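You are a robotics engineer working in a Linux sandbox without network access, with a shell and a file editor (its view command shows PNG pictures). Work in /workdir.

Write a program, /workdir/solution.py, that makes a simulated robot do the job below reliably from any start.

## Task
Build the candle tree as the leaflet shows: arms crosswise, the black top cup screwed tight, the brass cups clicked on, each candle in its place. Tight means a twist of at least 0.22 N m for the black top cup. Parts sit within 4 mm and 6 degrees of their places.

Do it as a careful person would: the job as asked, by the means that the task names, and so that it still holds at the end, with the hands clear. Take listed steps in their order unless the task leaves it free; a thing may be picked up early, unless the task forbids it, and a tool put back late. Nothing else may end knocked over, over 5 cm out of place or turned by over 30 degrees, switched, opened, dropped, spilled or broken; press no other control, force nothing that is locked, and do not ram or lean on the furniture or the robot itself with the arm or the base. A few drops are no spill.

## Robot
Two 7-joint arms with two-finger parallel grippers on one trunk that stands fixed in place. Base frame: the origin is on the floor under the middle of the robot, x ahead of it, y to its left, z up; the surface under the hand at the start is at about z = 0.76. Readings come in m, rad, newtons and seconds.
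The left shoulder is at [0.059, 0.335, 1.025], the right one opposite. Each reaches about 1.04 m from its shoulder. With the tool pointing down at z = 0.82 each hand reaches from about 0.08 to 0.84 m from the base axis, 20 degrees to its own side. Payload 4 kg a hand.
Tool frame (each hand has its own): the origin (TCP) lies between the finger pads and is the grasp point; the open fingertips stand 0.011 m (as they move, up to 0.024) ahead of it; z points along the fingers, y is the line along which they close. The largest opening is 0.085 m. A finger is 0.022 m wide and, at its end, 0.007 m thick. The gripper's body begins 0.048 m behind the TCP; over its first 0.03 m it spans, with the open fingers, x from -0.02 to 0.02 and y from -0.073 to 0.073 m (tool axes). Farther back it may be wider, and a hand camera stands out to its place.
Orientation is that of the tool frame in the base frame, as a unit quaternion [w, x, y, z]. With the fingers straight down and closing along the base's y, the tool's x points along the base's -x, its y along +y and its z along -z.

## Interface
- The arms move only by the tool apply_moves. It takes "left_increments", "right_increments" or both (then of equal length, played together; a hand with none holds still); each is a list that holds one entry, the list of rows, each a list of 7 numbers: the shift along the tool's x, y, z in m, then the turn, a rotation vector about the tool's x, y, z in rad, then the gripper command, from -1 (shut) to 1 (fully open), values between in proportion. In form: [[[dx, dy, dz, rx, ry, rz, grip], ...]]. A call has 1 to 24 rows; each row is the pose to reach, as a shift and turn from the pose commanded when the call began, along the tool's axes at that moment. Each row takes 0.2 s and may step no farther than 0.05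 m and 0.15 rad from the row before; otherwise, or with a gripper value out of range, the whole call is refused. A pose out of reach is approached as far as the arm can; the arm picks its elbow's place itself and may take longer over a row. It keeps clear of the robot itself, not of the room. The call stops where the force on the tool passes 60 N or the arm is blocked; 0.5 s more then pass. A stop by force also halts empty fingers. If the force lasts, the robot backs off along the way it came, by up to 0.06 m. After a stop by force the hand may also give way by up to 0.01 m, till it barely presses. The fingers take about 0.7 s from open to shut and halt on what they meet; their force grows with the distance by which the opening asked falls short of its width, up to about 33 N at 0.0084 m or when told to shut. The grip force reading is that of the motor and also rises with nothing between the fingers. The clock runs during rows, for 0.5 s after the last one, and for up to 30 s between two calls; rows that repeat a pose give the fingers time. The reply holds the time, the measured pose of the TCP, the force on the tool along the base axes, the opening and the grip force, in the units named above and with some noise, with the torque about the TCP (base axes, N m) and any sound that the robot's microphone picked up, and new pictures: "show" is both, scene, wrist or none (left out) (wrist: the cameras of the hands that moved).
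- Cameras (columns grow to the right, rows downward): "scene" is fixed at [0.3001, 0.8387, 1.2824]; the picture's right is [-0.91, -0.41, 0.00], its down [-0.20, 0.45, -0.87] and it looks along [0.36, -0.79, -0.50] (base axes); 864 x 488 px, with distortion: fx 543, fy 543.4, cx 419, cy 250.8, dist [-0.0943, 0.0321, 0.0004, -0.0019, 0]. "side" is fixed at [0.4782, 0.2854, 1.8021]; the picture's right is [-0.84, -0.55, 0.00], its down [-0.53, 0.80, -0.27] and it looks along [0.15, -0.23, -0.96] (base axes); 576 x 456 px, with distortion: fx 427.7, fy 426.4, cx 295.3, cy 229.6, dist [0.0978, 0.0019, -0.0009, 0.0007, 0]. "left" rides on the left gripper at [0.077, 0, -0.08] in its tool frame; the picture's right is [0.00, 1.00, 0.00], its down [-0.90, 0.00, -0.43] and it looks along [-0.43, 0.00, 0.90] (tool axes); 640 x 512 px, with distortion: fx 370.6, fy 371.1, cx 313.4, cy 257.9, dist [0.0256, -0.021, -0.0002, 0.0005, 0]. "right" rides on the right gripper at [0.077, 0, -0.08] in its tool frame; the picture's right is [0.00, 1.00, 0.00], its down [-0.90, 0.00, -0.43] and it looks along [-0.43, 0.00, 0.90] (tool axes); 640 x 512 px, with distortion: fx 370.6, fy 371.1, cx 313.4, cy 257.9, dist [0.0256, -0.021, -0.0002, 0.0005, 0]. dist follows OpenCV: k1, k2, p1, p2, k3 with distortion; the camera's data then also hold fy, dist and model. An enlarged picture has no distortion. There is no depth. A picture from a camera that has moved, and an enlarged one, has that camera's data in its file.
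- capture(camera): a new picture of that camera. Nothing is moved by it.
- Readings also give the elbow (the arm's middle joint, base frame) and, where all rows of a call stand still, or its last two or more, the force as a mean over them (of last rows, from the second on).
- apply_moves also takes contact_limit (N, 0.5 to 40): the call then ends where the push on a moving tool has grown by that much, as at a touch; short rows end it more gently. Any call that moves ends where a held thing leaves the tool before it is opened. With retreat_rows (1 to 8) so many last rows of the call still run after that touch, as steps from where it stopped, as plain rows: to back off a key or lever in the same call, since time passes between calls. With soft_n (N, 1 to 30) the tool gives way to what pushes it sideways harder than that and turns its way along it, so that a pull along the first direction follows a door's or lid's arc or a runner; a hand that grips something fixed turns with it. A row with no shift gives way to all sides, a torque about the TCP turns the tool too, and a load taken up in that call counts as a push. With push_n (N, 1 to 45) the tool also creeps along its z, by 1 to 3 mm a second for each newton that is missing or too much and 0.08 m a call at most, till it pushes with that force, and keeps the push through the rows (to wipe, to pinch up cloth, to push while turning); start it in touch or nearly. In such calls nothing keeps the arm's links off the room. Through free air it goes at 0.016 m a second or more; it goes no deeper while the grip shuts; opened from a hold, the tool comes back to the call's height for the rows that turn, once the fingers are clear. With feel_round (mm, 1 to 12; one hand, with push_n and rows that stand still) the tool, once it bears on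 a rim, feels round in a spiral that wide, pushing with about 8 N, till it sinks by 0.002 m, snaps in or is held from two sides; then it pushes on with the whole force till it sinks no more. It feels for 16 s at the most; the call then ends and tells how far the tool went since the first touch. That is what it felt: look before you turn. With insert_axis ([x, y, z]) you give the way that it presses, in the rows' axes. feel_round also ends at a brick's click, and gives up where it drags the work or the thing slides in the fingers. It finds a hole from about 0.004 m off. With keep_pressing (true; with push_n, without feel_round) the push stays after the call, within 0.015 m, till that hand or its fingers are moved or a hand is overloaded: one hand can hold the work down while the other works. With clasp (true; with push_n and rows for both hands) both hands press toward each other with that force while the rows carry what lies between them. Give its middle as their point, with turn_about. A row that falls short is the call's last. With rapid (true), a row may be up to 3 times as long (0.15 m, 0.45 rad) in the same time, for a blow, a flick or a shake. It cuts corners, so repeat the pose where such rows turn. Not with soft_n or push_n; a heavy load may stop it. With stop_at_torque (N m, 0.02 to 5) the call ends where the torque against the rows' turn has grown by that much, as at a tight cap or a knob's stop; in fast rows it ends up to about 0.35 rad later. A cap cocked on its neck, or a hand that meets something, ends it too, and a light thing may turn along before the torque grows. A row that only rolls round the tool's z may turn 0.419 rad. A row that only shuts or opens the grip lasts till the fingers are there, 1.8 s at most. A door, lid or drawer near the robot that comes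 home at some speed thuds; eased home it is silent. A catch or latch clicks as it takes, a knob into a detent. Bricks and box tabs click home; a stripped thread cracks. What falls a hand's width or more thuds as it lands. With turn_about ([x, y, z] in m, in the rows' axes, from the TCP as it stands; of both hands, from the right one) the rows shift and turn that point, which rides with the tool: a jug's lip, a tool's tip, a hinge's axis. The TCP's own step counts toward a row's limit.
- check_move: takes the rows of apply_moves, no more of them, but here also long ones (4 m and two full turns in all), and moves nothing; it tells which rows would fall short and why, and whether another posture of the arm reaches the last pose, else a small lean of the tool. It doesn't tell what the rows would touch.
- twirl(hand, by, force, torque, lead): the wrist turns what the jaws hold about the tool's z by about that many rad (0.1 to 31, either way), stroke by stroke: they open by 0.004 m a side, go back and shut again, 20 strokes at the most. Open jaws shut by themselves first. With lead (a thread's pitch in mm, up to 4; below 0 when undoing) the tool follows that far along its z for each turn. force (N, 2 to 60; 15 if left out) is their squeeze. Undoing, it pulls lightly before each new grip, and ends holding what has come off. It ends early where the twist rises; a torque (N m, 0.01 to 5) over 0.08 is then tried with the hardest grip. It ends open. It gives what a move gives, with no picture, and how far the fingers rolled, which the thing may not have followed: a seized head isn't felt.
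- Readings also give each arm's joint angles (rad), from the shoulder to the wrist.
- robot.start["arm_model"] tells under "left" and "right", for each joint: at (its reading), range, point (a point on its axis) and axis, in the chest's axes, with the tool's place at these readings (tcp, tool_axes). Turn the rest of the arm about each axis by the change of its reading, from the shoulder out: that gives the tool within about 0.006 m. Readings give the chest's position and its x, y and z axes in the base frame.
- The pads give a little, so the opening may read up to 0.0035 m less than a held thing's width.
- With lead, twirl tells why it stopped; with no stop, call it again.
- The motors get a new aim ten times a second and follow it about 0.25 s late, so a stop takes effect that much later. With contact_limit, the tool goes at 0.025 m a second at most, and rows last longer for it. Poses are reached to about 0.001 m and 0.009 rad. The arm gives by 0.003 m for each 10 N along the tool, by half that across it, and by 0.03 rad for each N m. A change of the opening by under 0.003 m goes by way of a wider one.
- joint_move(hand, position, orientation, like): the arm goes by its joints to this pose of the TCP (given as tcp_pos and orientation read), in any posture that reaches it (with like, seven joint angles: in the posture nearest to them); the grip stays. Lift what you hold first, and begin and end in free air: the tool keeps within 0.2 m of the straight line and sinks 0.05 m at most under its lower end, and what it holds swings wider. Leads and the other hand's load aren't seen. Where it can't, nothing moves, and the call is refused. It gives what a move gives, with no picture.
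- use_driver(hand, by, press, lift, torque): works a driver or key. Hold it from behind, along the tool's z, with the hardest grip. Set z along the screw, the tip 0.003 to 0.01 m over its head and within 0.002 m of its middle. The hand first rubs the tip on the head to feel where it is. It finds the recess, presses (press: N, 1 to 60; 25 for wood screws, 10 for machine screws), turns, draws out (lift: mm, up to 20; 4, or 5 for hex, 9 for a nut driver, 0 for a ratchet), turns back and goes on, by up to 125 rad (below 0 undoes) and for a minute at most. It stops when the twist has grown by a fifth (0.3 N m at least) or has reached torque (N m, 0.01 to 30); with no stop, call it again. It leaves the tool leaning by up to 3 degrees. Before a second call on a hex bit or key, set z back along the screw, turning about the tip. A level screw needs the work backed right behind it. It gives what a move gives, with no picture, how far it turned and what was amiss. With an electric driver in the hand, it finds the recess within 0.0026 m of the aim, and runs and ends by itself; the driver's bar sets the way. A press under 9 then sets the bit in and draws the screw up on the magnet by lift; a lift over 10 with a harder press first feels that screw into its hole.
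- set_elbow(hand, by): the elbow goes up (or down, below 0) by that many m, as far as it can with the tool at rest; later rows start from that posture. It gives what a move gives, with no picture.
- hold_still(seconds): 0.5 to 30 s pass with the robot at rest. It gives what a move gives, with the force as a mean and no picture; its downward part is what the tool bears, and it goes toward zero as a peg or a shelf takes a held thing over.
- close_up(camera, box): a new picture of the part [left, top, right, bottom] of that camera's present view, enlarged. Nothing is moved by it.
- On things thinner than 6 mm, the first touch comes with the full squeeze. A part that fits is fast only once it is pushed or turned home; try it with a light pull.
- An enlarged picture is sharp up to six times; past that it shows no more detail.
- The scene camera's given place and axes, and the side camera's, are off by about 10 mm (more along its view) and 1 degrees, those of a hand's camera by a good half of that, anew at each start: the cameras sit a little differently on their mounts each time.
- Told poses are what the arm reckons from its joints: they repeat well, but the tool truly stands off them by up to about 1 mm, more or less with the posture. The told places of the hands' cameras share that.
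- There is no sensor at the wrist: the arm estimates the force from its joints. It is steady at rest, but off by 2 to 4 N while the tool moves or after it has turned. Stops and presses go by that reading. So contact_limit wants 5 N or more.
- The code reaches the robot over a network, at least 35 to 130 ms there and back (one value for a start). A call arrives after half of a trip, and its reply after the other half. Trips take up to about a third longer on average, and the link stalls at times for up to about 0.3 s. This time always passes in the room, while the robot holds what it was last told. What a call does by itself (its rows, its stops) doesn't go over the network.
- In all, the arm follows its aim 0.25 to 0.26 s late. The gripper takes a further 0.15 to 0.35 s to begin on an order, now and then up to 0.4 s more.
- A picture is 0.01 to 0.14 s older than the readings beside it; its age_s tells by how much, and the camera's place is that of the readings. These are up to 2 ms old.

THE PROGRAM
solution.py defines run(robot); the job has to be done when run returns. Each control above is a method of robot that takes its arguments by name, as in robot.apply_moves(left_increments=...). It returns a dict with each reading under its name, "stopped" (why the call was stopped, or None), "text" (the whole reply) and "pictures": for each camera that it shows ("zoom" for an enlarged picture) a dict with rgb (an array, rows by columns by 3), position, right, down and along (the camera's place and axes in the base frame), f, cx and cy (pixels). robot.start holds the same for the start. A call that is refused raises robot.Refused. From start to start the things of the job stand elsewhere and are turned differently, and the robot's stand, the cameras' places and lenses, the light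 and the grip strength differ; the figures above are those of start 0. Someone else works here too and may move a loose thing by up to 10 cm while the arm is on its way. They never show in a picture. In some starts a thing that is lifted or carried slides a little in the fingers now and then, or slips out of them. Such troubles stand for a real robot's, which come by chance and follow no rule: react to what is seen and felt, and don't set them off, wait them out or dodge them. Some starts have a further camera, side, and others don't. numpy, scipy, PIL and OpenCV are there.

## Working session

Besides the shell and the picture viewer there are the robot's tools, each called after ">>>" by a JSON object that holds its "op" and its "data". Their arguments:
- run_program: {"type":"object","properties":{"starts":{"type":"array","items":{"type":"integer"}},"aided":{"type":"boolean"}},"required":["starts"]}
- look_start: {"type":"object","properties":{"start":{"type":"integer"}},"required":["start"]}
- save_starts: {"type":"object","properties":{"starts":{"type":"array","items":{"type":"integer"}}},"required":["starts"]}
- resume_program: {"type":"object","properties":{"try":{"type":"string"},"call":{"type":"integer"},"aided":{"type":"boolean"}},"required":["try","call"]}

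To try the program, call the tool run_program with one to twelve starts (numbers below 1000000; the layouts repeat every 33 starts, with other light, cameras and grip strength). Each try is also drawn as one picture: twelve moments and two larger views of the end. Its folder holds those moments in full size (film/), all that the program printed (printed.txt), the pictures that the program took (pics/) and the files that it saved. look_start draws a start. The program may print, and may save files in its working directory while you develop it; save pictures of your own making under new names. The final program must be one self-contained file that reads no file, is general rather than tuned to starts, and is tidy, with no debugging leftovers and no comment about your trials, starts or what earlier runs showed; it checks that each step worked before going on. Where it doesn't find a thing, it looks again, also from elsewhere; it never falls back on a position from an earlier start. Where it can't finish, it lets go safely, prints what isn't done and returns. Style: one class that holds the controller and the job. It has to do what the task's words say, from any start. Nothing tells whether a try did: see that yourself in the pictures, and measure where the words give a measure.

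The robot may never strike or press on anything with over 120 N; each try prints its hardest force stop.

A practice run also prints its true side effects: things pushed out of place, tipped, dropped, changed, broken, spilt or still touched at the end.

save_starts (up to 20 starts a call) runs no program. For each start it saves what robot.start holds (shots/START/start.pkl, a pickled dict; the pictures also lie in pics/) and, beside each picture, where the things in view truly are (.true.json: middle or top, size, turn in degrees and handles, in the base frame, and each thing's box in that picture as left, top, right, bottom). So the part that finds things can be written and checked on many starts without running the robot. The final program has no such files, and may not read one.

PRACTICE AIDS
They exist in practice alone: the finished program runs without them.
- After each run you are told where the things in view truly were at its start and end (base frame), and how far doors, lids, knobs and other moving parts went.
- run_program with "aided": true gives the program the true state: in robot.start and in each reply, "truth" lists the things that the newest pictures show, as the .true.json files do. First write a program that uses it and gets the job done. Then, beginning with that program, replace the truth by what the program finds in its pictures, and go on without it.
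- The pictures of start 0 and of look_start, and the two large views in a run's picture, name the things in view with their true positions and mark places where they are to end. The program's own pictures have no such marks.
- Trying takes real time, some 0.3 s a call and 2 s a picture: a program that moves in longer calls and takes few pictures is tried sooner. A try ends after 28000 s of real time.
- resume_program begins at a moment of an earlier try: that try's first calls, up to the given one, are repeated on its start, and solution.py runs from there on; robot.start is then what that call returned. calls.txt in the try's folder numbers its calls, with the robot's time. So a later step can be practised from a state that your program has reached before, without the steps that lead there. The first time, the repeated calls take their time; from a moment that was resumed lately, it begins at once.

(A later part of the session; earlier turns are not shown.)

```bash
cd /workdir && cat src/e_plan.py; cat tools/build.py tools/debug.py tools/cups.py tools/exp.py exp/common.py; ls exp runs
```

```text
from d_map import *  #-


# ---------------------------------------------------------------------------------------------
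# Planning
# ---------------------------------------------------------------------------------------------

SHOULDERS = {"left": np.array([0.06, 0.335, 1.025]), "right": np.array([0.06, -0.335, 1.025])}
UPPER_ARM, FOREARM, WRIST_TO_TOOL = 0.4208, 0.3143, 0.3095
PLAIN_POSTURE = np.array([0, 0.3, 0, 1.6, 0, 0.8, 0])
WIDE_OPEN, HALF_PAD = 0.085, 0.011
PITCH, THREAD = 1.25 * MM / (2 * np.pi), 5 * MM
FULL_TURN = THREAD / PITCH
SPINS = np.array([spin(angle) for angle in np.arange(24) * np.pi / 12])
HAND_BOXES = [((-0.02, -0.04, -0.078), (0.02, 0.04, -0.048)),
              ((-0.036, -0.04, -0.165), (0.036, 0.04, -0.082)),
              ((-0.042, -0.042, -0.36), (0.042, 0.042, -0.165)),
              ((0.064, -0.013, -0.118), (0.099, 0.013, -0.082)),
              ((0.036, -0.012, -0.13), (0.07, 0.012, -0.105)),
              ((-0.055, -0.017, -0.122), (-0.036, 0.017, -0.084)),
              ((0.036, -0.045, -0.165), (0.08, 0.045, -0.143))]


def facing(azimuth, tilt):
    """Tool axes with the camera on the side of an azimuth and the fingers tilted toward it."""
    return turn(UP * azimuth) @ turn((0, -tilt, 0)) @ np.diag([1.0, -1, -1])


def perch(eye, azimuth=0.0):
    """The tool pose that puts a hand's camera at a place, looking straight down."""
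    return pose_of(eye, facing(azimuth, 0.448)) @ pose_of(-MOUNT[:3, 3])


def bearing(side, points):
    return heading(points - SHOULDERS[side])


def twist_of(side, tools):
    """How far the wrist is rolled from having its camera on the side away from the shoulder."""
    ahead = np.arctan2(tools[..., 1, 0] + tools[..., 0, 1], tools[..., 0, 0] - tools[..., 1, 1])
    return wrapped(ahead - bearing(side, tools[..., :3, 3]))


def strain(side, tools):
    """How awkward tool poses, and the way straight up from them, are for an arm."""
    pointing, twist = tools[..., :3, 2], np.abs(twist_of(side, tools))
    cost = np.where((twist > 2.6) | (pointing[..., 2] > -0.28), np.inf, 0.15 * twist ** 2)
    for height in (tools[..., 2, 3], np.maximum(tools[..., 2, 3] + 0.05, TABLE + 0.17)):
        wrist = tools[..., :3, 3] + UP * (height - tools[..., 2, 3])[..., None]
        reach = wrist - WRIST_TO_TOOL * pointing - SHOULDERS[side]
        far, along = norm(reach), unit(reach)
        inner = np.clip((FOREARM ** 2 + far ** 2 - UPPER_ARM ** 2) / (2 * FOREARM * far), -1, 1)
        upward = unit(UP - along * along[..., 2:]) * np.sqrt(1 - inner ** 2)[..., None]
        bend = np.arccos(np.clip(((along * inner[..., None] - upward) * pointing).sum(-1), -1, 1))
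        cost = (cost + np.interp(far, (0.27, 0.36, 0.68, 0.728), (1, 0, 0, 1), np.inf, np.inf)
                + np.interp(bend, (0, 0.4, 1.6, 1.92), (0.4, 0, 0, 1), right=np.inf))
    return cost


def box_skin(boxes, step):
    skins = []
    for low, high in boxes:
        counts = np.int32(np.ceil(np.subtract(high, low) / step)) + 1
        grid = np.stack(np.meshgrid(*map(np.linspace, low, high, counts)), -1).reshape(-1, 3)
        skins.append(grid[((grid == low) | (grid == high)).any(1)])
    return np.vstack(skins)


@cache
def hand_skin(opening, width):
    """Points on the fingers as they shut from an opening to a width, and on the rest of a hand."""
    *finger, knuckle = finger_boxes(opening)
    finger = box_skin(finger, 0.0056) + UP * (fingertip(width) - fingertip(opening))
    knuckle = box_skin([knuckle], 0.014)
    slant = opening / 2 + 0.85 * (fingertip(opening) - 0.012 - knuckle[:, 2])
    knuckle[:, 1] = np.minimum(knuckle[:, 1], slant)
    return (np.r_[finger, finger * (1, -1, 1)],
            np.r_[knuckle, knuckle * (1, -1, 1), box_skin(HAND_BOXES, 0.016)])


def scene_of(ground, parts):
    """The heights that fingers, the hand's body and a travelling hand have to stay over."""
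    heights = with_parts(ground, parts) + np.float32(TABLE)
    spread = {radius: grown(heights, radius) for radius in (1, 2, 4, 7, 11)}
    return Record(heights=heights, travel=spread[11] + 0.022,
                  fingers=np.dstack([spread[radius] + 0.001 for radius in (1, 2, 4, 7)]),
                  body=np.dstack([spread[radius] + 0.0015 * radius for radius in (4, 7, 11)]))


def crowding(scene, tools, grip):
    """How near tool poses come to other things; infinite where they touch."""
    cost = np.zeros(len(tools))
    checks = zip(hand_skin(grip.gape, grip.width), (scene.fingers, scene.body),
                 ((np.inf, 3, 1, 0.3), (np.inf, 1.5, 0.4)))
    for points, heights, fines in checks:
        for index in np.flatnonzero(np.isfinite(cost)):
            at = placed(tools[index], points)
            cost[index] += np.where((heights[cells_of(at)] > at[:, 2:]).any(0), fines, 0).max()
    return cost


def grips(form, firm):
    """Ways to hold a part: the tool's pose in the part's frame, and what speaks against it.

    Each is given by the tool's tilt from the part's axis, the height of the pads' lowest corner
    and their offset from the axis (mm). Only firm ones will do for fitting the part.
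    """
    def grip(tilt, low, offset, cost, width=form.width, gape=None, azimuth=0.0):
        axes = facing(azimuth, tilt)
        touch = offset * MM, 0, low * MM + HALF_PAD * np.abs(axes[2]).sum()
        return Record(pose=pose_of(touch - axes[:, 2] * (fingertip(width) - HALF_PAD), axes),
                      width=width, gape=gape or max(width + 0.013, 2 * form.radius + 0.008),
                      cost=cost)

    tilts = [0.3, 0.55, 0.78, 1, 1.25] + ([] if firm else [1.57, 1.85, 2.15, 2.4])
    tilts = [0] + tilts + [-tilt for tilt in tilts]
    if form.sort == "arm":
        span = form.span / MM
        found = [grip(tilt, low, offset, abs(tilt - 0.55) + 0.6 * (low - 2) + 0.015 * abs(offset))
                 for tilt, low, offset in product(tilts, (2, 3.5), np.linspace(18 - span, span - 18, 7))
                 if abs(tilt) < 1.1]
        if not firm:
            found += [grip(tilt, 11.5, end, 1.5 + abs(tilt - 0.3), 0.006, 0.02, azimuth)
                      for tilt, end, azimuth in product(tilts, (span, -span), heading(SPINS[::6, 0]))
                      if abs(tilt) < 0.8]
        return found
    lows = {"bead": (2.5, 5), "cup": (14.5,), "candle": (32, 42, 23)}[form.sort]
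    found = []
    for tilt, (rank, low), shy in product(tilts, enumerate((10, 4) if form.reversible else lows),
                                          (0, 4.5, 8)):
        cost = abs(tilt - 0.6)
        if form.sort == "candle":
            cost = np.interp(tilt, (-1.25, 0, 0.3, 0.55, 1, 2.4), (1.5, 0.1, 0, 1.2, 0.6, 1))
        if tilt or not shy:
            found.append(grip(tilt, low, -shy * np.sign(tilt), cost + 0.2 * rank + 0.12 * shy))
    if form.sort == "candle" and not firm:
        for tilt, low, depth, roll in product(tilts, (22, 8), (6, 3.5), (0, 0.09, -0.09)):
            shy = HALF_PAD / MM * (abs(np.sin(tilt)) + abs(np.cos(tilt))) - depth
            if abs(tilt) > 0.7:
                found.append(grip(tilt, low, -shy * np.sign(tilt), 5 - 0.5 * depth - 0.02 * low,
                                  gape=form.width + 0.006))
                found[-1].pose = spin(roll) @ found[-1].pose
    return found


def symmetries(form):
    """The turns of a part that leave it as it looks."""
    if form.sort == "arm":
        return SPINS[::12]
    over = turned(np.eye(4), (np.pi, 0, 0), form.middle)
    return np.r_[SPINS, over @ SPINS] if form.reversible else SPINS


def rated(scene, tools, grip):
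    """For each arm the cost of each tool pose."""
    strains = np.array([strain(side, tools) for side in SHOULDERS])
    within_reach = np.isfinite(strains).any(0)
    strains[:, within_reach] += crowding(scene, tools[within_reach], grip)
    return strains


def covered(scene, part):
    points = placed(part.pose, part.form.skin)
    return np.mean(scene.heights[cells_of(points)] > points[:, 2].max() + 0.005) > 0.03


def grip_cost(scene, part, grip):
    return grip.cost + rated(scene, part.pose @ symmetries(part.form) @ grip.pose, grip).min()


def usable_grips(scene, part, firm):
    return [grip for grip in grips(part.form, firm) if grip_cost(scene, part, grip) < np.inf]


def access(scene, part, firm):
    """The least cost of having a hand on a part."""
    if covered(scene, part):
        return np.inf
    return min(grip_cost(scene, part, grip) for grip in grips(part.form, firm))


def transfers(scene, part, goals, grips, sweep=0):
    """Ways to take a part and set it down in one of some poses, best first.

    With sweep, the hand must be free to go on through so many of the poses before that one.
    """
    found = []
    for grip in [] if covered(scene, part) else grips:
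        picks, puts = part.pose @ symmetries(part.form) @ grip.pose, goals @ grip.pose
        at_pick = rated(scene, picks, grip)
        if np.isfinite(at_pick).any():
            for side, taking, setting in zip(SHOULDERS, at_pick, rated(scene, puts, grip)):
                setting = np.max([np.roll(setting, back) for back in range(sweep + 1)], 0)
                rolls = np.abs(twist_of(side, picks)[:, None] - twist_of(side, puts))
                total = grip.cost + taking[:, None] + setting + 0.1 * rolls
                pick, put = np.unravel_index(total.argmin(), total.shape)
                found.append(Record(cost=total[pick, put], side=side, part=part, grip=grip,
                                    pick=picks[pick], goal=goals[put]))
    return sorted((each for each in found if each.cost < np.inf), key=lambda each: each.cost)


def best_stroke(scene, form, seat):
    """The arm, grip, first azimuth and angle of the longest easy turn of a cup on the tree."""
    found = []
    for grip in grips(form, True):
        costs = rated(scene, pose_of(seat) @ SPINS @ grip.pose, grip)
        for (side, cost), first in product(zip(SHOULDERS, costs), range(len(SPINS))):
            worst = np.maximum.accumulate(cost[first - np.arange(17)])
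            found += [(grip.cost + worst[count] + 12 / count, side, grip, first, count)
                      for count in range(1, len(worst))]
    _, side, grip, first, count = min(found, key=lambda each: each[0])
    return side, grip, first * np.pi / 12, count * np.pi / 12


def best_roll(scene, part):
    """How shut fingers, drawn across its top, roll a lying part toward where there is room."""
    def room(direction):
        return min(step for step in range(50) if step == 49 or np.any(
            scene.heights[cells_of(skin + (step + 3) * MM * direction)] > skin[:, 2] + 4 * MM))

    skin, across = placed(part.pose, part.form.skin), unit(np.cross(part.pose[:3, 2], UP))
    shift = 0.028 * max(across, -across, key=room)
    top = np.r_[middle_of(part)[:2], skin[:, 2].max() - 4 * MM]
    grip = Record(width=0.0, gape=0.0)
    tools = np.vstack([pose_of(top) @ SPINS @ pose_of(axes=facing(0, tilt))
                       @ pose_of((HALF_PAD * np.sign(tilt), 0, -fingertip(0)))
                       for tilt in (0, 0.3, 0.55, 0.78)])
    costs = (rated(scene, tools, grip) + rated(scene, shifted(tools, shift), grip)
             + 6 * np.abs(tools[:, :3, 2] @ across))
    side, index = np.unravel_index(costs.argmin(), costs.shape)
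    if costs.min() == np.inf or room(unit(shift)) < 15:
        return None
    return Record(side=list(SHOULDERS)[side], grip=grip, press=tools[index], shift=shift)


def displacement(before, after):
    """The least movement that takes a part from one of its poses to another."""
    axis = 0 if before.form.sort == "arm" else 2
    one, other = before.pose[:3, axis], after.pose[:3, axis]
    tilt = turned(np.eye(4), swing(one, other * np.sign(one @ other)), middle_of(before))
    return shifted(tilt, middle_of(after) - middle_of(before))


def raised(scene, tool, points, least=0.0):
    """A tool pose, lifted till the points that ride with it are clear of everything."""
    at = placed(tool, points)
    return shifted(tool, UP * max(least, (scene.travel[cells_of(at)] - at[:, 2]).max()))


def route(scene, side, start, end, points):
    """Poses that lead up, over everything in the way, and down again."""
    def tip_of(tool):
        return swing(-UP, tool[:3, 2])

    way = []
    for share in np.linspace(0, 1, 29):
        position, tip, twist = ((1 - share) * one + share * other for one, other in (
            (start[:3, 3], end[:3, 3]), (tip_of(start), tip_of(end)),
            (twist_of(side, start), twist_of(side, end))))
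        tool = pose_of(position, turn(tip) @ facing(bearing(side, position) + twist, 0))
        way.append(raised(scene, tool, points))
    needs = np.array([tool[2, 3] for tool in way])
    needs = np.array([needs[max(k - 3, 0):k + 4].max() for k in range(0, len(way), 4)])
    arch = np.minimum(np.maximum.accumulate(needs), np.maximum.accumulate(needs[::-1])[::-1])
    way = [shifted(tool, UP * (height - tool[2, 3])) for tool, height in zip(way[::4], arch)]
    return way + [end]


def free_spots(scene, area, part, centre):
    """Yields level places with room all round, apart from the tree; those near a part first."""
    uneven = grown(scene.heights, 1) - shrunk(scene.heights, 1) > 0.002
    room, airy = (CELL * cv2.distanceTransform(np.uint8(~mask), cv2.DIST_L2, 5)
                  for mask in (uneven, scene.heights > TABLE + 0.02))
    away = norm(PLACES - middle_of(part)[:2])
    merit = (np.minimum(room, part.form.reach + 0.02) + np.minimum(airy, 0.1) - 0.08 * away
             - 0.3 * np.maximum(PLACES[..., 0] - 0.6, 0))
    merit[~area | (np.minimum(room, airy) < 0.022) | (norm(PLACES - centre[:2]) < 0.17)] = -1
    while merit.max() > -1:
        cell = np.unravel_index(merit.argmax(), MAP_SIZE)
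        yield np.r_[PLACES[cell], scene.heights[cell]]
        merit[norm(PLACES - PLACES[cell]) < 0.07] = -1


def resting_poses(scene, form, spot, lying):
    """Poses in which a part stands on a level place, or lies on it crosswise to the robot."""
    poses = pose_of(spot) @ SPINS
    if lying:
        tip = np.pi / 2 + (np.arctan2(form.radius - 0.014, 0.018) if form.sort == "cup" else 0)
        tipped = [pose_of(spot, turn((side * tip, 0, 0))) @ pose_of(-form.middle) for side in (1, -1)]
        sunk = spot[2] - underside(Record(form=form, pose=tipped[0]))
        poses = np.vstack([shifted(pose, UP * sunk) @ SPINS for pose in tipped])
    under = [cells_of(placed(pose, form.edges[::5, :3])) for pose in poses]
    return poses[[scene.fingers[cells][:, 2].max() - scene.heights[cells].min() < 0.003
                  for cells in under]]


def done(place):
    return place.filled and place.fast


def places_on_tree():
    """The leaflet's steps: for each part its pose on the base and how far it sinks into place."""
    def place(form, x, y, z, depth, angle=0.0):
        return Record(form=form, local=pose_of(np.array([x, y, z]) * MM) @ spin(angle),
                      depth=depth * MM, filled=False, fast=form.sort != "cup", turned=0.0,
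                      setbacks=0)

    studs = [(98, 0, 62), (-98, 0, 62), (0, 60, 108), (0, -60, 108)]
    return [[place(GREEN_BEAD, 0, 0, 22, 120)],
            [place(LONG_ARM, 0, 0, 52, 90)],
            [place(RED_BEAD, 0, 0, 62, 80)],
            [place(SHORT_ARM, 0, 0, 98, 44, np.pi / 2)],
            [place(WHITE_BEAD, 0, 0, 108, 34)],
            [place(TOP_CUP, 0, 0, 134, 8)],
            [place(BRASS_CUP, *stud, 8) for stud in studs],
            [place(GREEN_CANDLE if x else WHITE_CANDLE, x, y, z + 12, 18) for x, y, z in studs]
            + [place(RED_CANDLE, 0, 0, 146, 18)]]
"""build.py final | build.py [STOP] [state.pkl]"""
import sys,glob,re
final=sys.argv[1:2]==['final']
src=''.join(open(f).read() for f in sorted(glob.glob('/workdir/src/*.py')))
out=''.join(l for l in src.splitlines(True) if not l.rstrip().endswith(('#-','#d') if final else '#-'))
if not final:
    r=sys.argv[2] if len(sys.argv)>2 else None
    out+='\nSTOP=%s; RESUME=%r; STATE=%r\n'%(sys.argv[1] if len(sys.argv)>1 else 99,r,r and open(r,'rb').read())+open('/workdir/tools/debug.py').read()
import dis,builtins
code=compile(out,'solution.py','exec'); G={}; exec(code,G)
def walk(c):
    for i in dis.get_instructions(c):
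        if i.opname=='LOAD_GLOBAL' and i.argval not in G and not hasattr(builtins,i.argval): print('UNDEFINED',i.argval,c.co_name)
    for k in c.co_consts:
        if hasattr(k,'co_code'): walk(k)
walk(code)
for m in set(re.findall(r'self\.(\w+)\(',out)):
    if not hasattr(G['CandleTreeBuilder'],m): print('NO METHOD',m)
pass; open('/workdir/solution.py','w').write(out); print(out.count('\n'),'lines')


# ======================= development only =======================
import os, sys, pickle, time, builtins, traceback
np.set_printoptions(precision=3, suppress=True, linewidth=200)
_LOG = open('log.txt', 'w'); _S = Record(n=0, t=0, truth=[], job=None, cups=0, real={}, t0=time.time())
FORMS = {f.name: f for f in (BASE, GREEN_BEAD, RED_BEAD, WHITE_BEAD, LONG_ARM, SHORT_ARM, TOP_CUP, BRASS_CUP, GREEN_CANDLE, WHITE_CANDLE, RED_CANDLE)}
def log(*a): builtins.print(*[round(float(x), 3) if isinstance(x, float) else x for x in a], file=_LOG); _LOG.flush()
def print(*a): builtins.print(*a); log('!!', _S.n, *a)
def mm(v): return '[' + ' '.join('%.1f' % (x * 1e3) for x in v) + ']'
class _Robot:
    def __init__(s, r): s.r = r; s.start = r.start; s.Refused = r.Refused
    def __getattr__(s, name):
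        def f(**k):
            _S.n += 1
            t0 = time.time()
            try: r = getattr(s.r, name)(**k); _S.real[name] = _S.real.get(name, 0) + time.time() - t0
            except s.Refused as e: log('   #%d' % _S.n, name, 'REFUSED', e); raise
            if name in ('capture', 'close_up'): _S.truth = r.get('truth') or []
            elif name == 'check_move':
                if 'short' in r['text']: log('   #%d check' % _S.n, r['text'][:170])
            else:
                h = k.get('hand') or ('left' if 'left_increments' in k else 'right'); _S.t = r['t']
                ex = [l[:260] for l in r['text'].split('\n') if not l.startswith(('t:', 'left_', 'right_', 'chest')) and 'allow a turn' not in l]
                who = [x.name for x in traceback.extract_stack() if x.name not in ('go', 'f', 'g')][-1]
                log('      #%d %.0fs %s %s' % (_S.n, r['t'], h[0], who), len(k.get(h + '_increments', [[]])[0]), mm(r[h + '_tcp_pos']), 'F', np.array(r[h + '_contact_force']), 'Tz', r[h + '_torque'][2], 'w%.1f' % (r[h + '_width'] * 1e3),
                    *(['q', np.round(r[h + '_joint angles'], 1)] if who in ('travel', 'park') else []), *ex)
                _S.truth = r.get('truth') or []
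                
            return r
        return f
def _overlay(v, parts):
    im = np.uint8(np.clip(v.levels[0], 0, 255))[..., ::-1].copy(); im[(grown(v.clear, 1) > v.clear)] = (255, 255, 0)
    for (form, pose), c in zip(parts, ((0, 255, 255), (255, 0, 255))):
        for u in project(v, outline(form, pose, v.pose[:3, 3])[0])[::3 if c[1] else 1]:
            if np.abs(u).max() < 2000: cv2.circle(im, (int(u[0] * 16), int(u[1] * 16)), 20, c, -1, cv2.LINE_AA, 4)
    return im
def _true(form, pose):
    w = form.name.split(); c = placed(pose, (BASE if form.sort == 'base' else form).middle)
    T = [t for t in _S.truth if ('base' in t['name'] if form.sort == 'base' else w[0] in t['name'] and t['name'].endswith(w[-1]))]
    if not T: return ''
    t = min(T, key=lambda t: norm(c - t['centre']))
    return 'err %s tilt %.0f/%s' % (mm(c - t['centre']), np.degrees(lean(pose)), t['tilt']) + (' dyaw %.1f' % wrapped(np.degrees(heading(pose[:3, 0])) - t['yaw'], 90) if form.sort in ('arm', 'base') else '')
def truths(*words):
    return ' '.join('%s %s y%s t%s;' % (t['name'].split()[0], mm(t['centre']).replace('.0', ''), t['yaw'], t['tilt']) for t in _S.truth if any(w in t['name'] for w in words) and t['centre'][2] > .82)
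def note(who, pose, r, *views):
    form = r.form; W = views[0].tool if who == 'look_in_hand' else np.eye(4)
    log('   #%d fit %s %s q%.2f' % (_S.n, who, form.name, r.quality), 'moved', mm(middle_of(r) - placed(pose, form.middle)), np.degrees(turn_of(r.pose @ inverse(pose))).round(1), _true(form, W @ r.pose))
    cv2.imwrite('f%04d_%s.jpg' % (_S.n, who), np.hstack([_overlay(v, [(form, pose), (form, r.pose)]) for v in views]))
_fit, _refit = fit, refit
def fit(form, pose, views, *a, **k):
    r = _fit(form, pose, views, *a, **k); f = sys._getframe(1)
    if f.f_code.co_name == 'examine': note('examine', pose, r, *views)
    return r
def refit(part, view, spread):
    r = _refit(part, view, spread)
    if sys._getframe(1).f_code.co_name == 'sight': note('sight', part.pose, r, view)
    return r
def _pack(o):
    if isinstance(o, Record): return ('F', o.name) if hasattr(o, 'solids') else ('R', {k: _pack(v) for k, v in vars(o).items()})
    if isinstance(o, list): return ('L', [_pack(x) for x in o])
    if isinstance(o, dict): return ('D', {k: _pack(v) for k, v in o.items()})
    return ('V', o)
def _unpack(o):
    k, v = o
    return FORMS[v] if k == 'F' else Record(**_unpack(('D', v))) if k == 'R' else [_unpack(x) for x in v] if k == 'L' else {a: _unpack(b) for a, b in v.items()} if k == 'D' else v
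def _wrap(name, before=None, after=None):
    f = getattr(CandleTreeBuilder, name, None)
    if not f: return
    def g(s, *a, **k):
        if before: before(s, *a)
        r = f(s, *a, **k)
        if after: after(s, r, *a)
        return r
    setattr(CandleTreeBuilder, name, g)
def _save(s, *a):
    pickle.dump(_pack({k: v for k, v in vars(s).items() if k not in ('robot', 'reading', 'places')}), open('state%04d.pkl' % _S.n, 'wb'))
    n = sum(done(p) for p in s.places); log('== #%d %.0fs real %.0fs filled %d' % (_S.n, _S.t, time.time() - _S.t0, n))
    _S.cups = n >= 6
    if n >= STOP: raise KeyboardInterrupt
_wrap('advance', _save); _wrap('inspect', _save)
_wrap('take', lambda s, w: log(' take', w.part.form.name, mm(middle_of(w.part)), 'lean %.0f' % np.degrees(lean(w.part.pose)), w.side, 'cost %.1f' % w.cost, 'tilt %.2f' % np.arctan2(w.grip.pose[0, 2], -w.grip.pose[2, 2]), mm(w.grip.pose[:3, 3]), 'twist %.1f>%.1f' % (twist_of(w.side, w.pick), twist_of(w.side, w.goal @ w.grip.pose)), 'to', mm(w.goal[:3, 3])))
_wrap('survey', None, lambda s, r, *a: log(' survey', [round(float(h.mount_trust), 2) for h in s.hands.values()], *['%s %s %.0f r%.2f;' % (p.form.name, np.round(middle_of(p), 3), np.degrees(lean(p.pose)), getattr(p, 'rank', 0)) for p in s.loose]))
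_wrap('measure_post', None, lambda s, r: log(' post', mm(s.tree[:3, 3]), np.degrees(heading(s.tree[:3, 0])), _true(BASE, s.tree)))
_wrap('slide_on', None, lambda s, r, h, p, seat, again: log(' slide_on', p.form.name, r, mm(s.tool(h)[:3, 3] - seat[:3, 3])))
_wrap('click_on', None, lambda s, r, h: log(' click_on', r))
def run(robot):
    robot = _Robot(robot)
    try:
        if RESUME:
            _S.n = int(RESUME[-8:-4])
            if 'left_tcp_pos' not in robot.start: robot.start = robot.hold_still(seconds=0.5)
            job = CandleTreeBuilder(robot); old = _unpack(pickle.loads(STATE))
            for h in job.hands: vars(job.hands[h]).update(vars(old['hands'][h]))
            for p, q in zip(job.places, sum(old.pop('steps'), [])): vars(p).update(filled=q.filled, fast=getattr(q, 'fast', q.filled or p.fast), turned=getattr(q, 'turned', 0))
            del old['hands']; vars(job).update(old); job.carry_on()
        else: CandleTreeBuilder(robot).build()
    except KeyboardInterrupt: pass
    except Exception: log(traceback.format_exc()); raise
    if _S.truth or 'truth' in robot.start:
        robot.capture(camera='scene'); log('TRUTH', truths('cup', 'candle', 'arm', 'bead'))
    log('END #%d %.0fs real %.0fs cpu %.0fs' % (_S.n, _S.t, time.time() - _S.t0, time.process_time()), {k: int(v) for k, v in _S.real.items()})
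_wrap('roll_out', None, lambda s, r, p: log(' roll_out', p.form.name, r))
import sys,glob,re
for p in sys.argv[1:]:
  for f in sorted(glob.glob('/workdir/runs/%s*/log.txt'%p)):
    for blk in open(f).read().split('\n take ')[1:]:
        if not blk.startswith('brass') or 'click_on' not in blk: continue
        blk=blk.split('\n==')[0]; s=re.findall(r'fit sight brass.*tilt (\d+)/(\d+)',blk)[-1]; h=re.findall(r'look_in_hand.*err (\[.*\]) tilt (\S+)',blk)[-1]; t=re.findall(r'locate_tree.*err (\[.*\]).*dyaw (\S+)',blk)[-1]
        if int(s[1])>=2: print(f.split('/')[-2],re.search(r'tilt (\S+)',blk)[1],'hand',h,'tree',t,'end',s,re.findall(r'slide_on brass cup (.*)',blk),[re.sub(' +',' ',x) for x in re.findall(r'(?:click_on|lower) \d+ .*?F (\[.*?\])',blk)])
"""exp.py state.pkl experiment.py : debug build whose carry_on is replaced"""
import sys,subprocess
subprocess.run(['python','/workdir/tools/build.py','99',sys.argv[1]])
open('/workdir/solution.py','a').write('\n'+open(sys.argv[2]).read()+'\nCandleTreeBuilder.carry_on = experiment\n')
def prep(s, turned):
    place = s.steps[5][0]; place.turned = turned
    others = [o for o in s.places if o.filled and o is not place]
    scene = scene_of(s.ground, s.built(places=others) + s.loose)
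    side, grip, az, angle = best_stroke(scene, place.form, (s.tree @ place.local)[:3, 3])
    for h in s.hands.values(): h.aim = s.tool(h)
    h = s.hands[side]; h.grip, h.opening, h.load = grip, grip.gape, None
    return place, h, az, angle
def rel(s, h, tag):
    T = s.reading.get('truth') or []
    c = [t for t in T if 'black' in t['name']][0]; b = [t for t in T if 'base' in t['name']][0]
    builtins.print(tag, 'rel', c['yaw'] - b['yaw'], 'base', b['yaw'], 'Tz', s.reading[h.side + '_torque'][2], 'w', s.width(h), 'gf', s.reading[h.side + '_grasp_force'])
    return c
exp:
common.py
e1.py

runs:
003_start0
004_start0
005_start0
006_start0
007_start19
008_start4
009_start21
010_start21
011_start21
012_start21
013_start21
014_start21
015_start21
016_start0
016_start1
016_start10
016_start2
016_start3
016_start4
016_start5
016_start6
016_start7
016_start8
016_start9
017_start11
017_start12
017_start13
017_start14
017_start15
017_start16
017_start17
017_start18
017_start19
017_start20
017_start21
018_start22
018_start23
018_start24
018_start25
018_start26
018_start27
018_start28
018_start29
018_start30
018_start31
018_start32
019_start15
019_start19
019_start28
019_start29
020_start21
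021_start21
022_start21
022_start3
023_start21
023_start3
023_start4
023_start5
024_start3
025_start33
025_start34
025_start35
025_start40
025_start42
025_start44
025_start45
025_start46
025_start49
025_start52
025_start58
025_start63
026_start63
027_start69
027_start80
027_start81
027_start82
027_start84
027_start89
027_start90
027_start91
027_start92
027_start93
027_start96
027_start98
```

```bash
cd /workdir && sed -n 288,320p src/f_job.py; python tools/cups.py 027; cat tools/sub.py; cat tools/dig.py; cat exp/e1.py
```

```text
        if seen.quality < 0.25:
            raise Trouble("the tree isn't where it was")
        if point is not None:
            view = view_round(point)
            near = fit(form, seen.pose, [view], (1.5, 1, 0.6, 0.4), (1, 1, 0.3, 1e-3, 1e-3, play / 10))
            note("locate_tree", seen.pose, near, view)  #d
            seen = near if near.quality > 0.25 else seen
        self.tree = pose_of(seen.pose[:3, 3]) @ spin(heading(seen.pose[:3, 0]))

    def has_arms(self):
        return any(place.filled and place.form.sort == "arm" for place in self.places)

    def look_in_hand(self, hand):
        """Corrects the pose of the held part, which may have slid or swivelled in the fingers."""
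        load, spread = hand.load, (5, 0.4, 5, 0.015, 0.15, 0.015)
        view = self.look(hand, placed(self.tool(hand), middle_of(load)), load.form.reach + 0.008)
        view.pose = hand.mount
        seen = refit(load, view, spread)
        if seen.quality < 0.5:
            for angle, shift in product((0, 0.3, -0.3, 0.6, -0.6), (0, 0.008, -0.008)):
                guess = shifted(turned(load.pose, (0, angle, 0), 0.012 * UP), (shift, 0, shift))
                other = fit(load.form, guess, [view], (6, 5, 3, 2, 1.2, 0.8, 0.6), spread)
                seen = other if other.evidence > seen.evidence + 10 else seen
        note("look_in_hand", load.pose, seen, view)  #d
        if seen.quality < 0.2:
            raise Trouble(f"the {load.form.name} isn't held as it should be")
        load.pose = seen.pose

    def sweep(self, hand):
        """Views of a hand's half of the table from above, each time from other places."""
        ahead, aside = ((0, 0), (0.04, 0.09), (-0.03, -0.09))[self.surveys % 3]
        outward = np.sign(SHOULDERS[hand.side][1])
        hand.opening, hand.grip, views, tools = WIDE_OPEN, None, [], []
027_start69 0.55 hand ('[-0.3 -0.2 -0.3]', '0/0') tree ('[-0.0 0.4 0.6]', '-0.6') end ('4', '5') ['True [0.4 -0.8 4.1]'] ['[0.6 0.5 0.8]', '[-0.7 0.5 3.4]', '[-0.8 0.3 4.8]', '[-2. 0.5 7.2]', '[-2.5 0. 8.1]', '[-3.1 -0.1 9.4]', '[-2.9 0.2 7. ]', '[-0.7 0.8 -2. ]']
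027_start69 0.55 hand ('[0.7 0.5 0.1]', '0/0') tree ('[0.2 0.9 0.9]', '-0.7') end ('2', '3') ['True [0.5 -0.3 4.0]'] ['[ 0. -0.5 -0.2]', '[-1.1 -1.1 6. ]', '[-1.3 -0.7 6.8]', '[-2.1 -0.5 7.9]', '[-1.6 -0.6 9.1]', '[-0.2 -0.9 6.3]', '[ 3.1 -1.7 -0.6]']
027_start69 0.78 hand ('[0.6 -0.0 0.7]', '0/0') tree ('[0.5 0.8 0.2]', '-0.4') end ('3', '3') ['True [0.3 -0.0 4.5]'] ['[ 2. -0.3 -0.4]', '[2.7 0.6 2.3]', '[1. 0.4 5.4]', '[0.6 0.4 8.2]', '[ 2.5 -0.4 8.2]', '[3.2 0.1 7.6]', '[3.1 0.3 2. ]']
027_start80 0.55 hand ('[-0.0 0.4 -0.4]', '0/0') tree ('[-1.1 0.6 0.4]', '-0.5') end ('2', '2') ['True [0.5 0.8 4.8]'] ['[0.3 0.3 1.3]', '[-0.3 -0.1 3.1]', '[-1. -0.8 5.7]', '[-1.4 -0.8 6.2]', '[-1.5 -1. 7.3]', '[-1.9 -1.5 8.4]', '[-2.3 -1.6 9.5]', '[-1.7 -0.4 8. ]', '[-0.5 1.7 2.6]']
027_start81 0.30 hand ('[-0.3 0.2 0.5]', '0/0') tree ('[-0.4 -0.1 1.0]', '1.1') end ('3', '3') ['True [0.2 0.4 4.9]'] ['[-0.5 -0.6 4.4]', '[-1.7 -0.9 6.5]', '[-0.8 -1.2 7.3]', '[-1.4 -2.1 8.9]', '[ 0.3 -1.9 6.3]', '[2.8 0.4 0.5]']
027_start82 0.55 hand ('[0.5 0.3 1.1]', '0/0') tree ('[1.0 -0.3 0.5]', '-0.6') end ('2', '2') ['True [0.5 -0.1 4.1]'] ['[ 1.1 0.7 -1.9]', '[-0.2 0.8 2. ]', '[-0.7 1. 4.4]', '[-1.8 1.6 7.7]', '[-1.4 1.4 6.5]', '[-1.5 1.4 6.3]', '[ 0.8 0.5 -2.3]']
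027_start84 0.55 hand ('[-0.8 -0.1 -0.4]', '0/1') tree ('[-0.3 -0.4 -0.0]', '3.5') end ('2', '2') ['True [0.5 -0.1 4.4]'] ['[-2.1 0.5 4.6]', '[-3.5 0.5 5.8]', '[-3.6 0.4 7.1]', '[-4.1 1.1 8.1]', '[-3.4 0.2 6.2]', '[-0.2 -0.8 0.2]']
027_start84 1.00 hand ('[-0.1 0.4 -0.0]', '0/0') tree ('[0.2 0.9 -0.5]', '3.2') end ('2', '2') ['True [0.2 -0.2 5.1]'] ['[ 0.4 -1. 0.9]', '[-0.6 -1.2 3.1]', '[-0.6 -1.8 5.1]', '[-1.5 -1.8 7.1]', '[-0.3 -2.1 7.4]', '[-2. -1.1 9.9]', '[-1.2 -0.2 6.3]', '[1.1 0. 1.2]']
027_start90 0.55 hand ('[-0.6 0.5 -0.3]', '0/0') tree ('[-0.1 0.2 1.0]', '-0.7') end ('2', '2') ['True [0.7 -0.5 4.0]'] ['[-1.5 0.2 0.7]', '[-2.4 -0.5 3. ]', '[-2.9 -0.5 4.7]', '[-3.5 -0.8 7.5]', '[-3.8 -1.4 8.5]', '[-4.1 -1.1 10. ]', '[-3.6 0. 8.3]', '[1.4 2.8 1. ]']
027_start90 0.55 hand ('[-0.3 1.0 -0.2]', '0/0') tree ('[-0.7 -0.0 0.1]', '-0.6') end ('3', '3') ['True [0.6 0.4 4.6]'] ['[-1.1 -0.4 5.6]', '[-1.4 -1.2 7.1]', '[-1.4 -1.6 8.6]', '[-1.3 -1.7 6.1]', '[-2.3 -2. 6. ]', '[ 0.6 1.6 -1.2]']
027_start92 0.55 hand ('[0.1 0.0 0.5]', '1/1') tree ('[-1.0 -1.0 -0.7]', '-0.2') end ('2', '2') ['True [0.1 -0.0 5.6]'] ['[-0.4 1.2 -0.7]', '[-1.1 0.8 0.5]', '[-2. 0.3 5.2]', '[-1.8 0. 6.8]', '[-0.9 2.3 6.3]', '[-1.9 2.3 6.7]', '[-2.8 2. 8.4]', '[-1. 3.7 0.1]']
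027_start96 0.30 hand ('[-0.1 -0.0 0.0]', '0/0') tree ('[0.3 0.6 -0.2]', '-0.5') end ('2', '2') ['True [-0.1 -0.5 5.3]'] ['[ 0.8 -2.1 -0.2]', '[-0.2 -1.1 1.7]', '[ 0. -0.5 3.6]', '[-0.4 -0.3 4.5]', '[-1.6 -0.8 6.5]', '[-1.6 -0.8 7.5]', '[-1.3 -0.1 8.7]', '[-1.7 -0.1 6.9]', '[ 0.2 -1.4 -3. ]']
027_start96 0.55 hand ('[0.3 -0.2 0.6]', '0/0') tree ('[1.1 0.0 0.7]', '-0.9') end ('3', '3') ['True [-0.1 -0.5 4.2]'] ['[-0.4 0. 0.1]', '[-0.8 0.7 2. ]', '[-1. 1.3 4.7]', '[-1. 1.3 5.8]', '[-1.7 1.6 6.3]', '[-0.7 1.2 7.6]', '[-0.4 1. 6.3]', '[-0.2 0.3 0.8]']
import re
def sub(path,*pairs):
    s=open(path).read()
    for a,b in zip(pairs[::2],pairs[1::2]):
        assert s.count(a)==1,(s.count(a),a); s=s.replace(a,b)
    open(path,'w').write(s)
def redef(path,*texts):
    """replace whole def (function or method) by name; 'name:' prefix line picks another old name"""
    s=open(path).read()
    for t in texts:
        t=t.strip('\n'); old=None
        if re.match(r'\w+:\n',t+'\n'): old,t=(t+'\n').split(':\n',1); t=t.rstrip('\n')
        name=old or re.search(r'def (\w+)',t)[1]
        m=re.search(r'^( *)def %s\(.*\n(?:(?:\1 .*)?\n)*'%name,s,re.M); assert m,name
        tail=m[0][len(m[0].rstrip('\n')):]
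        s=s[:m.start()]+(t+tail if t else '')+s[m.end():]
    open(path,'w').write(s)
"""dig.py run-prefixes: one digest a run"""
import sys,glob,re,numpy as np
for p in sys.argv[1:]:
  for d in sorted(glob.glob('/workdir/runs/%s*'%p),key=lambda d:int(d.split('start')[1])):
    try: L=open(d+'/log.txt').read().split('\n')
    except OSError: continue
    n=int(d.split('start')[1]); T=[l for l in L if l.startswith('TRUTH')]
    print('##',d.split('/')[-1],'L%d'%(n%33),*[l.split(' {')[0] for l in L if l.startswith('END')],'takes',sum(l.startswith(' take') for l in L),'feels',sum('feel_in' in l for l in L),'tilts',*[''.join(re.findall(r' t(\d+);',l)) for l in T],
      'screw',*['%s/%s'%tuple(l.split()[1:3]) for l in L if l.startswith('   screw')][-3:])
    for i,l in enumerate(L):
        m=re.search(r'F \[(.*?)\]',l)
        if l.startswith(('!!','Traceback')) or re.match(r' (slide|click)_on.*False',l) or 'REFUSED' in l or 'out of reach' in l or re.search(r'heard: (?!snap)',l) or m and np.abs(np.array(m[1].split(),float)).max()>14: print('   ',i+1,re.sub(r' +',' ',re.sub(r' q \[.*?\]','',l.strip()))[:170])
def prep(s, turned):
    place = s.steps[5][0]; place.turned = turned
    others = [o for o in s.places if o.filled and o is not place]
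    scene = scene_of(s.ground, s.built(places=others) + s.loose)
    side, grip, az, angle = best_stroke(scene, place.form, (s.tree @ place.local)[:3, 3])
    for h in s.hands.values(): h.aim = s.tool(h)
    h = s.hands[side]; h.grip, h.opening, h.load = grip, grip.gape, None
    return place, h, az, angle
def rel(s, h, tag):
    T = s.reading.get('truth') or []
    c = [t for t in T if 'black' in t['name']][0]; b = [t for t in T if 'base' in t['name']][0]
    builtins.print(tag, 'rel', c['yaw'] - b['yaw'], 'base', b['yaw'], 'Tz', s.reading[h.side + '_torque'][2], 'w', s.width(h), 'gf', s.reading[h.side + '_grasp_force'])
    return c
def experiment(s):
    place, h, az, angle = prep(s, 24.862)
    h.grip = [g for g in grips(TOP_CUP, True) if abs(g.pose[0, 2]) < 0.01][0]
    s.go(h, *s.round_cup(h, place, az - angle / 2))
    s.settle(h, *s.round_cup(h, place, az - angle / 2), MM)
    builtins.print(rel(s, h, 'start'))
    for tq in (0.1, 0.15, 0.22, 0.22, 0.3, 0.3, 0.4, 0.5, 0.7):
        s.reading = s.robot.twirl(hand=h.side, by=2.5, force=15, lead=1.25, torque=tq)
        rel(s, h, 'twirl %s' % tq); builtins.print('    ', [l for l in s.reading['text'].split('\n') if not l.startswith(('t:', 'left_', 'right_', 'chest'))])
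```

```bash
cd /workdir && grep -n "take brass" runs/027_start69/log.txt; L=$(grep -n "take brass" runs/027_start69/log.txt | head -1 | cut -d: -f1); sed -n "$((L-2)),$((L+42))p" runs/027_start69/log.txt | cut -c1-200; grep TRUTH runs/027_start69/log.txt; ls runs/027_start69 | grep state
```

```text
312: take brass cup [577.2 8.2 781.3] lean 0 left cost 0.7 tilt 0.30 [-3.7 0.0 40.3] twist -0.0>-0.1 to [779.1 212.2 867.5]
342: take brass cup [556.3 138.0 775.0] lean 0 left cost 0.2 tilt 0.55 [-6.6 0.0 40.3] twist -0.6>-0.5 to [716.6 308.8 821.6]
374: take brass cup [545.7 -88.5 775.0] lean 0 left cost 0.2 tilt 0.55 [-6.6 0.0 40.3] twist 0.7>0.6 to [721.6 112.2 822.6]
406: take brass cup [687.5 -257.3 775.0] lean 0 left cost 0.3 tilt 0.78 [-8.8 0.0 39.0] twist 0.5>0.5 to [659.2 210.0 868.9]
      #268 494s l rise 3 [715.7 205.2 971.1] F [ 1.  -1.3  0.9] Tz 0.18 w43.7
== #268 494s real 1138s filled 6
 take brass cup [577.2 8.2 781.3] lean 0 left cost 0.7 tilt 0.30 [-3.7 0.0 40.3] twist -0.0>-0.1 to [779.1 212.2 867.5]
      #270 499s l travel 19 [573.6 10.1 846.5] F [ 1.3 -0.1  1.4] Tz 0.02 w50.8 q [ 0.8  0.7  0.3  1.6 -0.4  0.6  0.4]
   #271 fit sight brass cup q0.72 moved [0.2 0.1 2.6] [-0.  0.  0.] err [0.4 0.2 -0.1] tilt 0/0
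   sight cover 0.83
      #272 502s l take 3 [573.4 9.6 810.2] F [ 0.6 -0.4 -0.4] Tz 0.0 w50.8
   #273 fit sight brass cup q0.86 moved [-0.3 -0.3 -0.0] [-0.1 -0.1  0.1] err [0.2 -0.1 -0.0] tilt 0/0
   sight cover 0.96
      #274 503s l settle 2 [573.5 9.5 809.5] F [ 0.1 -0.5 -0.5] Tz -0.1 w50.8
      #275 505s l set_fingers 3 [573.6 9.6 809.6] F [ 0.4 -0.2  0.1] Tz -0.05 w27.6
      #276 509s l travel 16 [736.9 222.4 984.8] F [-0.8 -0.9 -1.3] Tz 0.01 w27.6 q [ 0.3  0.8  0.5  1.  -0.4  1.1  0.3]
   #277 fit look_in_hand brass cup q0.90 moved [0.1 -0.0 0.4] [0.3 0.  0.1] err [-0.3 0.4 0.2] tilt 0/0
   #278 fit locate_tree tree q0.60 moved [-0.2 -0.3 0.2] [ 0.2  0.2 -0. ] err [-0.1 0.5 -0.3] tilt 0/0 dyaw -0.6
   #279 fit locate_tree tree q0.63 moved [0.1 0.0 -0.1] [ 0.   0.1 -0.2] err [-0.0 0.5 -0.4] tilt 0/0 dyaw -0.8
      #280 513s l travel 12 [774.8 212.4 927.6] F [-0.4  0.  -1.3] Tz -0.18 w27.6 q [ 0.3  0.9  0.5  0.9 -0.5  1.1  0.3]
   #281 fit look_in_hand brass cup q0.90 moved [0.0 -0.0 -0.0] [-0.  0. -0.] err [0.7 0.3 0.0] tilt 0/0
      #282 514s l settle 2 [775.2 212.3 917.9] F [-0.2 -0.2 -1.5] Tz -0.13 w27.6
      #283 515s l settle 1 [774.7 213.5 919.1] F [-0.4 -0.1 -1.8] Tz -0.19 w27.6
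      #284 517s l lower 7 [775.2 212.9 913.4] F [-0.3  0.1  5.1] Tz 0.1 w27.6
 slide_on brass cup True [0.4 -0.2 5.2]
      #285 518s l click_on 2 [775.2 212.9 913.1] F [-0.4  0.3  6.6] Tz 0.25 w27.6
      #286 519s l click_on 2 [775.0 213.1 912.5] F [-1.   0.2  8. ] Tz 0.29 w27.6
      #287 520s l click_on 2 [776.0 212.9 911.7] F [-0.8  0.   9.1] Tz 0.16 w27.6
      #288 521s l click_on 2 [776.2 213.0 909.1] F [-0.1 -1.2  7.2] Tz 0.22 w27.6 heard: snap
      #289 522s l click_on 2 [775.2 213.1 908.7] F [ 2.8 -2.3 -1.1] Tz 0.23 w27.6
 click_on True
      #290 524s l set_fingers 3 [774.9 212.9 909.8] F [-0.2 -0.8  0.2] Tz 0.21 w49.6
      #291 525s l rise 3 [774.4 213.7 946.1] F [ 2.1 -0.4 -0.1] Tz 0.22 w49.6
   #292 fit sight brass cup q0.80 moved [0.4 -0.3 1.2] [-0.5 -0.3 -0. ] err [0.1 0.8 -0.2] tilt 1/1
   sight cover 0.95
== #292 525s real 1194s filled 7
 take brass cup [556.3 138.0 775.0] lean 0 left cost 0.2 tilt 0.55 [-6.6 0.0 40.3] twist -0.6>-0.5 to [716.6 308.8 821.6]
      #294 530s l travel 14 [551.4 143.2 841.5] F [0.5 0.7 0.5] Tz 0.02 w49.6 q [-0.1  0.6 -0.3  2.  -0.9  0.2  1.7]
   #295 fit sight brass cup q0.74 moved [0.6 -0.6 0.1] [-0.2 -0.1 -0.1] err [-0.1 -0.6 0.1] tilt 0/0
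   sight cover 0.97
      #296 532s l take 3 [552.4 142.5 802.6] F [-0.8  0.1 -0.5] Tz 0.2 w49.6
   #297 fit sight brass cup q0.88 moved [0.0 0.5 -0.1] [-0.1 -0.1 -0. ] err [-0.0 -0.1 -0.1] tilt 0/0
   sight cover 0.99
      #298 534s l settle 2 [552.8 143.4 801.7] F [-0.7 -0.1 -0.2] Tz 0.08 w49.6
      #299 535s l set_fingers 3 [552.8 143.5 801.7] F [-0.4  0.5 -0.5] Tz 0.05 w27.6
      #300 539s l travel 15 [675.8 331.3 890.3] F [-0.9 -1.3 -0.9] Tz 0.2 w27.6 q [-0.1  0.6  0.1  1.7 -0.8  0.5  1.3]
   #301 fit look_in_hand brass cup q0.80 moved [-0.3 -0.0 1.4] [ 0.2 -0.1  0.1] err [-0.1 -0.1 0.6] tilt 0/0
   #302 fit locate_tree tree q0.61 moved [0.3 -0.3 0.7] [-0.2 -0.2  0.1] err [0.0 0.5 0.3] tilt 0/0 dyaw -0.6
   #303 fit locate_tree tree q0.58 moved [-0.1 -0.1 0.3] [-0. -0.  0.] err [-0.0 0.4 0.6] tilt 0/0 dyaw -0.6
TRUTH candle [719 210 831] y92.0 t0; round [719 210 840] y-80.0 t0; slim [719 211 881] y-92.0 t0; long [719 210 821] y-89.0 t0; short [719 210 867] y1.0 t0; green [718 308 872] y-12.0 t2; green [723 113 872] y77.0 t2; white [779 212 919] y-125.0 t0; white [659 206 918] y-170.0 t4; red [719 211 944] y-142.0 t0; black [719 210 909] y118.0 t0; brass [779 211 884] y-93.0 t0; brass [659 208 883] y-160.0 t4; brass [717 308 838] y117.0 t2; brass [722 112 837] y151.0 t2;
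state0036.pkl
state0055.pkl
state0063.pkl
state0086.pkl
state0105.pkl
state0111.pkl
state0131.pkl
state0152.pkl
state0171.pkl
state0268.pkl
state0292.pkl
state0318.pkl
state0344.pkl
state0372.pkl
state0393.pkl
state0399.pkl
state0424.pkl
state0443.pkl
state0453.pkl
state0475.pkl
state0481.pkl
state0501.pkl
```

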